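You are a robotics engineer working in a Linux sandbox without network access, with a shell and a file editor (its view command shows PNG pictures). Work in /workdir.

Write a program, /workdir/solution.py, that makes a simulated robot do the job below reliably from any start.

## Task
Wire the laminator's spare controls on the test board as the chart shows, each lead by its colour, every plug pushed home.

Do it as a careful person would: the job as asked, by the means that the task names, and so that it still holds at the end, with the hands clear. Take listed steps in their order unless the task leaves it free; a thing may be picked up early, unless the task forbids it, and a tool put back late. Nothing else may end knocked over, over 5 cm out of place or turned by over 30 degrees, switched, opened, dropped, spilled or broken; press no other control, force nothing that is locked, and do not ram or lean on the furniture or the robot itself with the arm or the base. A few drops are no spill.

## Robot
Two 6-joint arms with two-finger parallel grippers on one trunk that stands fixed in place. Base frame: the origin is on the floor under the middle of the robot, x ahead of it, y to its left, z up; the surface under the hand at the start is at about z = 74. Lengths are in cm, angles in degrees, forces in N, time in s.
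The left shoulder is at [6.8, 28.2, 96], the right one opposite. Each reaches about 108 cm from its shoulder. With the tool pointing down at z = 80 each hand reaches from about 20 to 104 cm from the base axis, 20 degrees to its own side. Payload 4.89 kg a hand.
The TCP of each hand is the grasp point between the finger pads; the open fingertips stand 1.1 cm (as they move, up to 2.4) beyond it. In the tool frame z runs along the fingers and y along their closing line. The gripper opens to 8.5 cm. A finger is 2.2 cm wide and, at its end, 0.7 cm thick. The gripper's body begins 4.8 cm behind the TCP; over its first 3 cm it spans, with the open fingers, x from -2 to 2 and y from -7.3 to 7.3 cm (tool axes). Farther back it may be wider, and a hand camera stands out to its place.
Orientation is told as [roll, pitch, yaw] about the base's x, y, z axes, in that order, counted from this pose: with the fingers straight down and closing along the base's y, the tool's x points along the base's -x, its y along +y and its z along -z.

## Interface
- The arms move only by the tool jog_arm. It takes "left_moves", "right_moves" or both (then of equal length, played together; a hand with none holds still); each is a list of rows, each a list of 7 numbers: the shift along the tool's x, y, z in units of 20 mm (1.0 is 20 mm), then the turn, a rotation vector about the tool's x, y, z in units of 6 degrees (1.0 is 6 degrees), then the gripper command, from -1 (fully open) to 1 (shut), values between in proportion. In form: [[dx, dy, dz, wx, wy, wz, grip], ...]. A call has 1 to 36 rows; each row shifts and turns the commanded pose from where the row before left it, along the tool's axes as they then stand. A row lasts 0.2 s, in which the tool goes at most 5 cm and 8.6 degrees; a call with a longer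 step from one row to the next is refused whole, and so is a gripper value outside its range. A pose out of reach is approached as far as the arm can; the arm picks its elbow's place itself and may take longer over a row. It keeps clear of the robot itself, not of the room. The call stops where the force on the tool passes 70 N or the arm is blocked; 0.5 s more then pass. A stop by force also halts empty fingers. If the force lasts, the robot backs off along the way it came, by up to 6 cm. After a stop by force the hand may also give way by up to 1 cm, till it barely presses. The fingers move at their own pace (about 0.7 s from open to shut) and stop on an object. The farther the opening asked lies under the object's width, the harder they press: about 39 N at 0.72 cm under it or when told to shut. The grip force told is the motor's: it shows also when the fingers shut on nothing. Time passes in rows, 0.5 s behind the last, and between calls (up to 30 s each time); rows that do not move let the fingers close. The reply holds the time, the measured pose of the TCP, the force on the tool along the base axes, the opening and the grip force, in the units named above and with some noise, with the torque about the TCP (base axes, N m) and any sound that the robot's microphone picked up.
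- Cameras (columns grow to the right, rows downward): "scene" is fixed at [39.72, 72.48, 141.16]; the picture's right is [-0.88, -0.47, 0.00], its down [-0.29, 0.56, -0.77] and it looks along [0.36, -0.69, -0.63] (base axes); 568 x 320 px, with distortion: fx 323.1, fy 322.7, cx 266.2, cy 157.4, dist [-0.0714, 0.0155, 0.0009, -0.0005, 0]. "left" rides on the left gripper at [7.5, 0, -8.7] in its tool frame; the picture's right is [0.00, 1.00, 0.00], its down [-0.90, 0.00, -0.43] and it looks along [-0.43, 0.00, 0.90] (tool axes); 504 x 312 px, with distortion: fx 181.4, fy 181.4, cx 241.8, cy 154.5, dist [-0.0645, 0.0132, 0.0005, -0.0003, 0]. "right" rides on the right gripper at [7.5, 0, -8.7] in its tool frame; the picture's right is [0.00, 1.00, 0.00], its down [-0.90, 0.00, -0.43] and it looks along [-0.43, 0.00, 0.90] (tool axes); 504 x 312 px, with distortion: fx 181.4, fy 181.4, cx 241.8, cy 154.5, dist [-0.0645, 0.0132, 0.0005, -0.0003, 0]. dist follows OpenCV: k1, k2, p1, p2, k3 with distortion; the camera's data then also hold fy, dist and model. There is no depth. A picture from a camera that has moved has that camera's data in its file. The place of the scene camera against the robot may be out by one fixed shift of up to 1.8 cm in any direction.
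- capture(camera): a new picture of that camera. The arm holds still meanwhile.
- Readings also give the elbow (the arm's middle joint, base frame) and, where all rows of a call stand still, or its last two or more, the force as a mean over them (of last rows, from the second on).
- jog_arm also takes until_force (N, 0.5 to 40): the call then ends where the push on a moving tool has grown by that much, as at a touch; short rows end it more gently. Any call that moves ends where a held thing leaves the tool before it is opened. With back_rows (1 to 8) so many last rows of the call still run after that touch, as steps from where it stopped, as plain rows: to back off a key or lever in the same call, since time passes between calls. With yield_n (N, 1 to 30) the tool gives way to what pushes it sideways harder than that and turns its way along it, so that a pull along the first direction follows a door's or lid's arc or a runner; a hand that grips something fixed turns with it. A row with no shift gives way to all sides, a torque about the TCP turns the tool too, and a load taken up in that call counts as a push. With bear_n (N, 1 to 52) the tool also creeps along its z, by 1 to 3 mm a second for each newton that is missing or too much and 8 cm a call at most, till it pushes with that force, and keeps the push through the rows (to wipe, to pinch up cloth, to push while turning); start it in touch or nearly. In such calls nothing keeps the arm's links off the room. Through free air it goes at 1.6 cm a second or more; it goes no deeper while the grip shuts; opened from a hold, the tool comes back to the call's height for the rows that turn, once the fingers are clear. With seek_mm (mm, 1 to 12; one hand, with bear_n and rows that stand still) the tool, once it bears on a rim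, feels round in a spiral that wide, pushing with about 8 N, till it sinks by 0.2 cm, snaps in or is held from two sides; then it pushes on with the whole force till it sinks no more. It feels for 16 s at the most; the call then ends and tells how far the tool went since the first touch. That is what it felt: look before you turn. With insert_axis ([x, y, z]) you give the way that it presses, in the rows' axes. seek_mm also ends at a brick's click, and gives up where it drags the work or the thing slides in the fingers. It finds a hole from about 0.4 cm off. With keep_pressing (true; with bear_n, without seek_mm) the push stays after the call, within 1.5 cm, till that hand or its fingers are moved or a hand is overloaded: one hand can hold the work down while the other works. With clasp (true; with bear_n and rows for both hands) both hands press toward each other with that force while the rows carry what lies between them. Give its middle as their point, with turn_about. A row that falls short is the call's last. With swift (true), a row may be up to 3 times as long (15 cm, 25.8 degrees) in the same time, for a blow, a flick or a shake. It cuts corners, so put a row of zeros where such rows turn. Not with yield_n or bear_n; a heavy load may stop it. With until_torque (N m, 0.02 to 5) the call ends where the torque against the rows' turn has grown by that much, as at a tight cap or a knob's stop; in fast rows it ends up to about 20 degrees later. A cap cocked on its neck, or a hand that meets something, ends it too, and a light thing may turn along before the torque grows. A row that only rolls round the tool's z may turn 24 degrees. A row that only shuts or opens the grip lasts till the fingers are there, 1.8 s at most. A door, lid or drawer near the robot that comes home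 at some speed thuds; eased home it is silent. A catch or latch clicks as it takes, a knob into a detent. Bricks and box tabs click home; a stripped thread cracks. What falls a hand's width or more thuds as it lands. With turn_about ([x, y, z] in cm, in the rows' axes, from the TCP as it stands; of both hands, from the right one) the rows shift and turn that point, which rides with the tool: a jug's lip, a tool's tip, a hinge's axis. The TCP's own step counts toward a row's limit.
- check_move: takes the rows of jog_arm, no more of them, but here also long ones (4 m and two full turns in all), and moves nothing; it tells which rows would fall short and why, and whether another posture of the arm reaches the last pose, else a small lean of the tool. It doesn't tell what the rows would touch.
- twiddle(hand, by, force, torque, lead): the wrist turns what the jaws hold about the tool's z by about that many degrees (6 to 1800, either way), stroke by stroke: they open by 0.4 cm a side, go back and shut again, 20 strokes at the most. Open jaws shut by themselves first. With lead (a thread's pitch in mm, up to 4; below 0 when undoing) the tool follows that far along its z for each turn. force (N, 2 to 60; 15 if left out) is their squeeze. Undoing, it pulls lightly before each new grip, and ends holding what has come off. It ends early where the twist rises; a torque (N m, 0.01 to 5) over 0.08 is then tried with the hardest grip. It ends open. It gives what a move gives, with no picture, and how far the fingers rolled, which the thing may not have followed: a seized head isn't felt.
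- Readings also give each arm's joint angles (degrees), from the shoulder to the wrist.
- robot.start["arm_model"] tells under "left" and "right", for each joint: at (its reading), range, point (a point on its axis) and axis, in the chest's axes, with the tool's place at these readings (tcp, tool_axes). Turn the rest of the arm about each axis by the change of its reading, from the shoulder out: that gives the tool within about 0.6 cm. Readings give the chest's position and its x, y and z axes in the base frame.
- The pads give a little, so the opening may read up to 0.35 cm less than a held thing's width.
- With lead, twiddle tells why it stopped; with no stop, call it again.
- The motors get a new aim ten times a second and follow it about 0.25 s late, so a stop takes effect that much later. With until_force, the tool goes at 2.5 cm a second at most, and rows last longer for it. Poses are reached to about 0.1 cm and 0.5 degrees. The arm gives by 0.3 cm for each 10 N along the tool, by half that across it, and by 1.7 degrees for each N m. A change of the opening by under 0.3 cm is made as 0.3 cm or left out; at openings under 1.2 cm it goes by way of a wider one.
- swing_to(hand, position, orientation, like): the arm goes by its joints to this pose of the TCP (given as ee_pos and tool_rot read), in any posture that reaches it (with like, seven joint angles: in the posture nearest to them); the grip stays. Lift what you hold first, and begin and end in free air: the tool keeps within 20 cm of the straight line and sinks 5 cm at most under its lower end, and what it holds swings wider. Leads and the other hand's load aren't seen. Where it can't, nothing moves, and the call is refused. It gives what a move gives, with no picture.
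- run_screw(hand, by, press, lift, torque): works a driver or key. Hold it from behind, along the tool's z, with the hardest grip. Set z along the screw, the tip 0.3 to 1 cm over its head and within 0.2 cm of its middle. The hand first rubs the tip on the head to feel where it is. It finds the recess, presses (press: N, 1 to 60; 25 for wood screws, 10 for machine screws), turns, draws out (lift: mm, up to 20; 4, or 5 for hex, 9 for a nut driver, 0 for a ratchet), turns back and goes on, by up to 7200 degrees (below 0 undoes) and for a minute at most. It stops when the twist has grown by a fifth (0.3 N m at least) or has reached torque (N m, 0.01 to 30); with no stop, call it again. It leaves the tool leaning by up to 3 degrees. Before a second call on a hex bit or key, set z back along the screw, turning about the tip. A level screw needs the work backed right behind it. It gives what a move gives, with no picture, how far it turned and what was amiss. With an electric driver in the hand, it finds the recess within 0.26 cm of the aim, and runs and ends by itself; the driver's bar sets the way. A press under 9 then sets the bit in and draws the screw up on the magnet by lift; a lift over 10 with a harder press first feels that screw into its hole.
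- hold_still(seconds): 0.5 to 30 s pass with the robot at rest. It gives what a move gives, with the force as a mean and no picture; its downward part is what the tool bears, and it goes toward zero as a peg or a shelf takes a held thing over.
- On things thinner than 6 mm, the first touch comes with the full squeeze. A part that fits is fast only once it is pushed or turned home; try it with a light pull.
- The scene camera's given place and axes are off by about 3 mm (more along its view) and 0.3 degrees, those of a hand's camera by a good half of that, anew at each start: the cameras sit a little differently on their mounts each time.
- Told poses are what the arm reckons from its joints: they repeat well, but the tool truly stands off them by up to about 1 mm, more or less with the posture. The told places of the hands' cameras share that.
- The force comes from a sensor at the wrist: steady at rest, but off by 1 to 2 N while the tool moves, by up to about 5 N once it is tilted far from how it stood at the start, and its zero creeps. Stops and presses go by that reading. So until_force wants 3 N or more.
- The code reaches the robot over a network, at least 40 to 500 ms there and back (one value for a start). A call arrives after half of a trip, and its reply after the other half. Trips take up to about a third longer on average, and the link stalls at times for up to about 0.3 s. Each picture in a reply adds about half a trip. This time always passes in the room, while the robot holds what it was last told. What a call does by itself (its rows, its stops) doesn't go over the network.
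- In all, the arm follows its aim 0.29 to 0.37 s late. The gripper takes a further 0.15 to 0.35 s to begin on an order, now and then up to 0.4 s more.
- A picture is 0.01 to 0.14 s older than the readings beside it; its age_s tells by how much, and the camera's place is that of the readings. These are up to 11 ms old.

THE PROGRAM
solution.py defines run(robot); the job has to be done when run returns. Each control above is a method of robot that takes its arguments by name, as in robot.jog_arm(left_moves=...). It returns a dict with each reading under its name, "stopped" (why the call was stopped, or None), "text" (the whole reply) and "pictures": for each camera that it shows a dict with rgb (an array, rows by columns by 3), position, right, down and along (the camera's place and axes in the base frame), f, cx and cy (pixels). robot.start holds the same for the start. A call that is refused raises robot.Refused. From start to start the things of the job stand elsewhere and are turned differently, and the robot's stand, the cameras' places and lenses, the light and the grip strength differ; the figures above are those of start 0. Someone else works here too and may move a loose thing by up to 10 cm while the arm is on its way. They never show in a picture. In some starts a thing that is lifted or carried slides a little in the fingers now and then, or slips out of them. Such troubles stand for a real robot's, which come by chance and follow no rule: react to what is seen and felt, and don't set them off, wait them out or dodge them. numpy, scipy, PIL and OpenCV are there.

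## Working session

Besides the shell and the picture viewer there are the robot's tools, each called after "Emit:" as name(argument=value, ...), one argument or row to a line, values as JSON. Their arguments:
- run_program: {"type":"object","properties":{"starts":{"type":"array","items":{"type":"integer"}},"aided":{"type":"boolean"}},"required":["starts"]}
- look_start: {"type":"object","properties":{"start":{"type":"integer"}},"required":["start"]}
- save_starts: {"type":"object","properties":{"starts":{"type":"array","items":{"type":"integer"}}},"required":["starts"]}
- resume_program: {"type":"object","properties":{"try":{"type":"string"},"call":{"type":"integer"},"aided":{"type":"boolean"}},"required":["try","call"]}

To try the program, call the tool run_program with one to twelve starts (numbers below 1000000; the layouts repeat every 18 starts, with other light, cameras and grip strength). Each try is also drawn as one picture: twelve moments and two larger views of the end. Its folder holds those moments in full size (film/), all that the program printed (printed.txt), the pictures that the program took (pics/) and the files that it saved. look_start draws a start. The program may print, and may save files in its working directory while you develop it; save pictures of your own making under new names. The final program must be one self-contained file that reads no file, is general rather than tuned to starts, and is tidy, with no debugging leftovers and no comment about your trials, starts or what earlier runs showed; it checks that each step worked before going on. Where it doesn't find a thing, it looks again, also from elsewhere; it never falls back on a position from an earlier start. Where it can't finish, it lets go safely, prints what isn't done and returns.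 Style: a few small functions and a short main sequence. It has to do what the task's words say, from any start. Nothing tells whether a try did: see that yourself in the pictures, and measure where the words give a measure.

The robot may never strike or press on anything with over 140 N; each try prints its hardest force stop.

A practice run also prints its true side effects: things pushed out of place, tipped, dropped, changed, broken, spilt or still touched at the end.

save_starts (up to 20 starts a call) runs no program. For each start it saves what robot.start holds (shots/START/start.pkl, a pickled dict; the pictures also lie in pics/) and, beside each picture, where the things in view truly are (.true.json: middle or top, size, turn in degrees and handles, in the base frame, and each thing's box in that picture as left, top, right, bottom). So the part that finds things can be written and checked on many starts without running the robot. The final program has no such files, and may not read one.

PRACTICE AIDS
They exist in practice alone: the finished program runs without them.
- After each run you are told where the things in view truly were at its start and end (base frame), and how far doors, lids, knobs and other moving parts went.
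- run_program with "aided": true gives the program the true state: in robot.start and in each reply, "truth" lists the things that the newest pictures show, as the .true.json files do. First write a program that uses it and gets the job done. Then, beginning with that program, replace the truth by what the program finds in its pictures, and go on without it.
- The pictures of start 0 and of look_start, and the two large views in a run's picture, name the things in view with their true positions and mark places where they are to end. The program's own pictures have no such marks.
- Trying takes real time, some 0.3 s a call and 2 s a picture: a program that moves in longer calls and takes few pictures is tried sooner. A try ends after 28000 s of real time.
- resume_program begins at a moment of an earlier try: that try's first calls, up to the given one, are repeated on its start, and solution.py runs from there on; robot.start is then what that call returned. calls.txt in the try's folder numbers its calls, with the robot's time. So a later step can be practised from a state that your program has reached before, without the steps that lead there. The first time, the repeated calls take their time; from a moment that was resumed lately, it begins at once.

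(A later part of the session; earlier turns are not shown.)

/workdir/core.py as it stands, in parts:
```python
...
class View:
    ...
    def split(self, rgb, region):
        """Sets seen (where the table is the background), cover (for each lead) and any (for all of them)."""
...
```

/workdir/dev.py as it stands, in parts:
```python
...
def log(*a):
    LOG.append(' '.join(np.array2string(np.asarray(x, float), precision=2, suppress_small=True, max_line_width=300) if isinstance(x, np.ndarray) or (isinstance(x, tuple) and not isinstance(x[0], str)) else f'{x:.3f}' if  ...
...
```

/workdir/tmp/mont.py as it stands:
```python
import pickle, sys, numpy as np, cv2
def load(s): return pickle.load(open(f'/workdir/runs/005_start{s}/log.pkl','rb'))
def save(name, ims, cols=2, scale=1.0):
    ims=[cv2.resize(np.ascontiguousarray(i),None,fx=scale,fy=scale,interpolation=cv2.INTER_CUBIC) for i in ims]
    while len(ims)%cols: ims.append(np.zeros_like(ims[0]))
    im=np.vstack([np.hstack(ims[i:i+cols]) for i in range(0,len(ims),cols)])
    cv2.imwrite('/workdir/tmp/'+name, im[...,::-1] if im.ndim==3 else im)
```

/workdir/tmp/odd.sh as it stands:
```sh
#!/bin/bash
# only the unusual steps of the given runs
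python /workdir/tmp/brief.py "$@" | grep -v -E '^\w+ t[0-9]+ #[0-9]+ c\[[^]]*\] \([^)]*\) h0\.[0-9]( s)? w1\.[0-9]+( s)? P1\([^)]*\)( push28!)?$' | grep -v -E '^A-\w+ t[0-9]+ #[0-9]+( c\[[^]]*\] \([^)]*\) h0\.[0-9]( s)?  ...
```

```bash
cd /workdir && cp core.py tmp/core_v5.py && cat > tmp/brief.py <<'EOF'
import sys,re
def nums(l): return [float(x) for x in re.findall(r'-?\d+\.?\d*(?:e-?\d+)?',l)]
for run in sys.argv[1:]:
    print('=====',run)
    line='';probes=[];pic=0;checks=[]
    def flush():
        global line,probes
        if probes: line+=' P%d'%len(probes)+('('+probes[-1]+')'); probes=[]
    for l in open(f'/workdir/runs/{run}/log.txt'):
        l=re.sub(r'\s+',' ',l.rstrip('\n')[:400]) if l.startswith(' ') else l.rstrip('\n')
        l=l.replace('[ ','[').replace(' ]',']')
        if l.startswith(' pic'): pic=int(l.split()[1]); continue
        if l.startswith((' cand','board',' cord',' crowd')): continue
        if l.startswith('check'): checks.append('%.1f/'%float(l.split()[-2])+l.split()[-1][1:4]); continue
        if l.startswith(' stop'):
            if 'changed by as much' not in l: flush(); line+=' STOP<'+l.split('): ')[-1][:38]+'>'
            elif not probes: line+=' s'
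            continue
        if l.startswith(' probe'): probes.append(','.join(l.split()[1:3])+' d%.2f'%nums(l)[2]); continue
        if l.startswith(' push'):
            flush(); line+=' push'+l.split()[1]+('!' if 'True' in l else ':'+l.split('[')[1].split()[0]); continue
        flush()
        n=nums(l)
        if not l.startswith(' '):
            print(line+(' checks '+' '.join(checks) if checks else '')); checks=[]
            line=(l.split()[0][:3]+str(l.count("'")//2) if not l.startswith('aside') else 'A-'+l.split()[1][:3])+' t'+l.split()[-1].split('.')[0]+f' #{pic+1}'
        elif l.startswith(' shut'): line+=' w%.2f'%n[0]
        elif l.startswith(' down'): line+=' dz%.1f'%n[2] if abs(n[2])>0.15 else ''
        elif l.startswith(' hold'): line+=' NOHOLD' if n[0]>=20 else (' c[%.1f]'%n[0] if l.split()[-2]=='0' else ' CORD%s[%.1f]@(%.0f,%.0f y%.0f)'%(l.split()[-2],n[0],n[1],n[2],n[4]))
        elif l.startswith(' place'): line+=' to(%.0f,%.0f y%.0f r%.1f)'%tuple(n)
        elif l.startswith(' laid'): line+=' laid' if max(map(abs,n))<0.4 else ' LAID%s'%n
        elif l.startswith(' plug none'): line+=' NONE'
        elif l.startswith(' plug'): line+=' (%.0f,%.0f z%.1f y%.0f p%.0f) h%.1f'%(n[0],n[1],n[2]-74,n[3],n[4],n[-1])
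        elif l.startswith(' pinch'): line+=' pw%.2f'%n[0]
        else: line+=l.replace('FAILED','FAIL')
    flush(); print(line+(' checks '+' '.join(checks) if checks else ''))
EOF
bash tmp/odd.sh $(cd runs; ls -d 015_*); cat runs/015_*/printed.txt | sort | uniq -c
```

```text
===== 015_start36
whi1 t760 #113 CORD4[1.4]@(75,6 y90) pw0.28 to(77,-6 y0 r4.3) laid
whi1 t794 #116 c[2.3] (76,-3 z0.8 y42 p-1) h0.0 w1.36 s P1(0,0 d0.30) push28! checks -0.3/.05 -0.3/.05 -0.1/.05 -0.0/.04 0.2/.04 0.2/.04 0.1/.05 0.1/.04
pur2 t1046 #163 c[0.0] (73,38 z0.9 y-14 p1) h0.0 w1.40 s P6(0,-2 d0.47) push28:0.63 s push40!
blu1 t1201 #181 c[0.2] (78,55 z0.8 y53 p-1) h0.1 w1.40 s P1(0,0 d0.82) push28! checks 0.2/.04 0.2/.06 0.1/.04 0.1/.04 0.1/.04 0.1/.03 0.1/.05 0.1/.04
===== 015_start40
whi1 t799 #107 c[0.2] (76,3 z0.9 y67 p1) h0.1 w1.34 s P1(0,0 d0.67) push28! checks -0.2/.05 -0.2/.05 0.1/.04 -0.0/.04 0.1/.04 0.3/.05 -0.0/.04 0.1/.04
blu1 t1255 #172 c[0.5] (74,57 z0.8 y71 p-1) h0.1 w1.34 s P1(0,0 d0.87) push28! checks 0.2/.04 0.2/.04 0.1/.03 0.1/.04 0.1/.03 0.2/.03 -0.0/.05 0.1/.03
===== 015_start42
A-whi t246 #32 c[0.3] (75,-16 z0.9 y14 p2) h0.3 s dz0.2 w1.36 to(77,2 y0 r6.7) laid
A-gre t345 #44 CORD4[1.2]@(78,-41 y7) pw0.28 to(73,-5 y0 r3.7) laid
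gre2 t565 #68 CORD4[1.6]@(70,-5 y-11) s dz0.2 pw0.28 to(77,-20 y0 r6.9) laid
whi1 t926 #107 c[0.2] (76,3 z0.8 y66 p0) h0.1 w1.36 s P1(0,0 d0.44) push28! checks -0.4/.06 -0.2/.06 0.1/.04 -0.0/.03 0.3/.05 0.1/.05 -0.0/.04 0.1/.03
blu1 t1412 #175 c[0.2] (78,55 z0.7 y54 p-0) h0.1 w1.36 s P1(0,0 d0.91) push28! checks 0.1/.05 0.2/.05 0.1/.03 0.1/.04 0.1/.03 0.1/.04 -0.0/.04 0.1/.03
===== 015_start43
whi1 t809 #107 CORD4[1.4]@(75,0 y69) pw0.29 to(77,-7 y0 r4.3) laid
whi1 t849 #110 c[0.1] (76,-5 z0.9 y42 p-1) h0.0 w1.41 s P1(0,0 d0.51) push28! checks -0.4/.06 -0.2/.05 -0.0/.03 -0.0/.05 0.1/.04 0.2/.04 0.1/.05 -0.0/.05
blu1 t1310 #175 c[0.1] (78,55 z0.8 y56 p-1) h0.1 w1.37 s P1(0,0 d0.95) push28! checks 0.1/.04 0.2/.04 0.1/.04 0.1/.03 0.1/.03 0.1/.04 -0.0/.05 0.1/.03
===== 015_start45
whi2 t739 #101 c[0.8] (72,7 z1.3 y10 p3) h1.2 w1.40 s P1(0,0 d0.38) push28!
whi1 t799 #107 CORD4[1.5]@(71,0 y83) pw0.24 to(77,-6 y0 r4.3) laid
whi1 t837 #110 c[0.1] (76,-4 z0.9 y43 p0) h0.0 w1.36 P1(0,0 d0.61) push28! checks -0.3/.05 -0.3/.05 -0.1/.06 0.1/.03 0.1/.04 0.2/.04 -0.0/.05 0.1/.04
ora2 t919 #127 CORD9[1.8]@(74,10 y69) pw0.24 to(77,13 y0 r6.7) laid
pur2 t1203 #160 c[1.5] (81,37 z0.9 y50 p3) h0.4 w1.40 to(77,36 y0 r6.7) s s LAID[-0.07, -0.07, 1.17]
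pur2 t1278 #166 CORD6[1.4]@(71,37 y-3) pw0.29 to(74,35 y0 r6.5) laid
pur2 t1350 #169 CORD6[1.4]@(68,35 y1) pw0.29 to(77,36 y0 r6.7) s laid
pur2 t1421 #172 CORD7[1.5]@(70,36 y-1) pw0.29 to(77,36 y0 r6.7) laid
pur2 t1489 #175 c[1.3] (76,33 z0.9 y-41 p0) h0.0 w1.36 to(77,39 y0 r6.6) laid
pur2 t1561 #181 c[1.2] (77,39 z0.8 y-13 p1) h0.0 w1.36 to(77,36 y0 r6.7) laid
pur2 t1634 #187 c[1.3] (77,36 z0.8 y-14 p-3) h0.0 w1.36 to(75,39 y0 r6.5) laid
pur2 t1705 #193 c[1.1] (75,39 z0.8 y-17 p0) h0.0 w1.40 to(77,40 y0 r6.6) laid
pur2 t1776 #199 CORD7[1.6]@(70,41 y20) pw0.20 to(75,36 y20 r6.4) laid
pur2 t1847 #202 c[1.3] (72,39 z1.2 y60 p-21) h0.1 w1.40 to(77,36 y0 r6.7) laid
blu1 t1970 #214 c[0.1] (78,54 z0.8 y51 p-0) h0.1 w1.40 s P1(0,0 d0.90) push28! checks 0.1/.05 0.2/.04 0.1/.03 0.1/.03 -0.0/.03 -0.0/.03
pur2 t2036 #226 CORD9[1.9]@(70,43 y-21) pw0.24 to(77,46 y0 r4.6) laid
pur2 t2104 #229 c[0.3] (63,36 z0.8 y-55 p1) h0.1 w1.40 s P3(0,-1 d0.85) push28!
pur1 t2167 #235 c[0.7] (71,41 z1.3 y145 p-22) h0.7 w1.40 s P1(0,0 d1.13) push28! checks 0.1/.05 0.2/.04 0.1/.04 0.1/.03 0.1/.03 0.1/.03 0.1/.03 -0.0/.04
===== 015_start46
A-red t104 #16 c[0.3] (77,6 z0.7 y-0 p0) h0.0 w1.41 to(77,25 y0 r6.6) s LAID[-0.05, 0.02, 1.17]
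whi1 t740 #107 c[0.3] (76,4 z0.9 y69 p0) h0.1 w1.41 s P1(0,0 d0.55) push28! checks -0.3/.05 -0.4/.08 -0.0/.05 0.2/.03 0.2/.04 0.2/.04 0.1/.07 -0.0/.04
red2 t908 #139 CORD7[1.6]@(70,24 y29) pw0.22 to(77,16 y0 r6.9) laid
blu1 t1213 #175 c[0.1] (78,54 z0.7 y52 p-0) h0.1 w1.37 s P1(0,0 d0.93) push28! checks 0.2/.04 0.1/.04 0.1/.03 0.1/.03 0.1/.03 0.1/.03 0.1/.04 -0.0/.04
===== 015_start48
yel1 t621 #92 c[0.6] (82,-6 z0.7 y43 p2) h20.0
yel1 t633 #98 c[1.8] (82,-6 z0.8 y43 p3) h20.0
yel1 t646 #104 CORD4[1.8]@(79,-9 y48) pw0.29 to(77,-10 y0 r4.3) laid
whi1 t782 #122 CORD4[4.1]@(70,5 y102) pw0.25 to(77,-7 y0 r4.3) laid
whi1 t821 #125 c[2.8] (76,-5 z0.8 y43 p0) h0.0 w1.37 s P1(0,0 d0.56) push28! checks -0.5/.07 -0.3/.05 -0.0/.03 -0.0/.04 0.2/.05 0.2/.05 -0.0/.05 -0.1/.04
blu1 t1206 #190 c[0.1] (77,52 z0.8 y49 p-0) h0.0 w1.41 s P1(0,0 d0.97) push28! checks 0.2/.03 0.1/.04 0.1/.03 0.1/.03 0.1/.03 0.1/.03 0.1/.03 -0.0/.03
===== 015_start49
whi1 t796 #107 CORD9[4.7]@(71,-0 y99) pw0.25 to(77,-7 y0 r4.3) laid
whi1 t836 #110 c[2.2] (71,-4 z0.9 y62 p-0) h0.1 w1.40 s P1(0,0 d0.53) push28! checks -0.4/.08 -0.4/.05 -0.0/.04 -0.0/.03 0.2/.04 0.2/.05 -0.1/.04 -0.0/.04
pur1 t1179 #163 CORD4[1.3]@(78,36 y55) pw0.29 to(77,28 y0 r4.4) laid
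blu1 t1313 #178 c[0.2] (81,55 z0.7 y46 p-0) h0.0 w1.40 s P1(0,0 d1.09) push28! checks 0.1/.04 0.1/.03 0.1/.03 0.1/.03 0.2/.03 0.2/.03 0.1/.04 0.1/.03
===== 015_start50
whi1 t728 #107 c[6.1] (71,11 z1.0 y100 p-4) h1.1 w1.36 s P1(0,0 d0.29) push28! checks -0.2/.04 -0.3/.05 0.1/.03 -0.0/.05 0.2/.04 0.2/.05 -0.0/.06 0.1/.04
ora2 t805 #124 CORD4[1.3]@(73,7 y31) pw0.32 to(72,7 y0 r6.3) laid
ora2 t871 #127 c[1.0] (71,5 z0.9 y8 p1) h1.4 w1.40 s P1(0,0 d0.38) push28!
pur2 t1057 #157 c[0.0] (80,38 z0.8 y19 p1) h0.0 w1.40 s P8(-1,0.500 d1.07) push28!
pur1 t1135 #163 c[0.3] (77,40 z0.9 y63 p0) h0.1 w1.40 s P8(-1,0.500 d1.09) push28!
blu2 t1205 #169 c[0.0] (75,49 z0.8 y-12 p0) h0.0 w1.36 s P10(-1,-0.500 d0.39) push28:0.79 push40:1.93 FAIL counter feeler to(77,35 y0 r6.9) s laid
blu2 t1331 #175 c[0.0] (75,41 z0.8 y12 p0) h0.0 w1.36 s P8(-1,0.500 d0.88) push28!
blu1 t1401 #181 c[0.1] (78,33 z0.9 y-32 p0) h0.0 w1.40 s P4(0,0 d0.01) push28! checks 0.1/.06 0.1/.04 0.1/.04 0.2/.04 0.2/.04 0.1/.03 0.2/.03 0.2/.04
===== 015_start51
A-blu t14 #4 c[0.4] (71,24 z0.8 y1 p0) h0.7 s dz0.2 w1.41 to(77,55 y0 r6.6) laid
whi1 t691 #107 CORD4[1.3]@(75,-0 y70) pw0.33 to(77,-5 y0 r4.3) laid
whi1 t725 #110 c[0.1] (76,-3 z0.9 y43 p1) h0.0 w1.41 s P1(0,0 d0.61) push28! checks -0.2/.04 -0.4/.05 -0.0/.03 -0.1/.05 0.2/.04 0.2/.04 -0.0/.05 -0.0/.05
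blu1 t1115 #175 c[0.1] (78,54 z0.8 y43 p-0) h0.0 w1.41 s P1(0,0 d0.89) push28! checks 0.2/.03 0.1/.04 0.1/.03 0.1/.03 0.1/.04 0.2/.04 0.1/.03 0.1/.03
===== 015_start52
whi1 t770 #107 c[0.3] (77,3 z0.9 y66 p-1) h0.1 w1.37 s P1(0,0 d0.32) push28! checks -0.2/.06 -0.2/.05 0.1/.03 -0.0/.06 0.2/.04 0.3/.04 0.1/.03 0.1/.05
blu1 t1203 #172 c[0.2] (77,55 z0.7 y60 p0) h0.1 w1.40 s P1(0,0 d0.90) push28! checks 0.2/.04 0.2/.04 0.1/.04 0.1/.04 0.1/.05 0.1/.03 -0.0/.04 -0.0/.04
===== 015_start53
whi1 t740 #113 c[0.2] (77,3 z0.8 y63 p-0) h0.1 w1.40 s P1(0,0 d0.59) push28! checks -0.3/.06 -0.3/.05 -0.0/.03 0.1/.03 0.2/.04 0.2/.05 -0.1/.11 -0.0/.04
blu1 t1118 #178 c[0.2] (78,56 z0.8 y59 p-0) h0.1 w1.36 s P1(0,0 d0.87) push28! checks -0.0/.07 0.2/.06 0.1/.04 0.1/.04 0.1/.04 0.1/.04 -0.0/.03 0.1/.05
      1 fails 0 probes 16 grasps 19 pulls 0
      7 fails 0 probes 16 grasps 20 pulls 0
      1 fails 0 probes 16 grasps 21 pulls 0
      1 fails 0 probes 18 grasps 26 pulls 0
      1 fails 0 probes 21 grasps 21 pulls 0
      1 fails 1 probes 50 grasps 21 pulls 0
```

```bash
cd /workdir/tmp && ls ../runs/015_start36/film | tail -2 && cat > ends.py <<'EOF'
import sys,glob,cv2,numpy as np
from mont import save
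ims=[]
for d in sorted(glob.glob(f'/workdir/runs/{sys.argv[1]}_*')):
    f=sorted(glob.glob(d+'/film/*.png'))[-1]; im=cv2.imread(f)[...,::-1]; h,w=im.shape[:2]
    im=np.ascontiguousarray(im[int(h*.2):int(h*.85),int(w*.2):int(w*.72)]); im=cv2.resize(im,(440,310),interpolation=cv2.INTER_CUBIC); cv2.putText(im,d.split('start')[-1],(3,18),0,0.6,(255,255,0),2); ims.append(im)
save('a.png',ims,4,1.0); print(h,w)
EOF
python ends.py 015
```

```text
10_1114s.png
11_1269s.png
400 640
```

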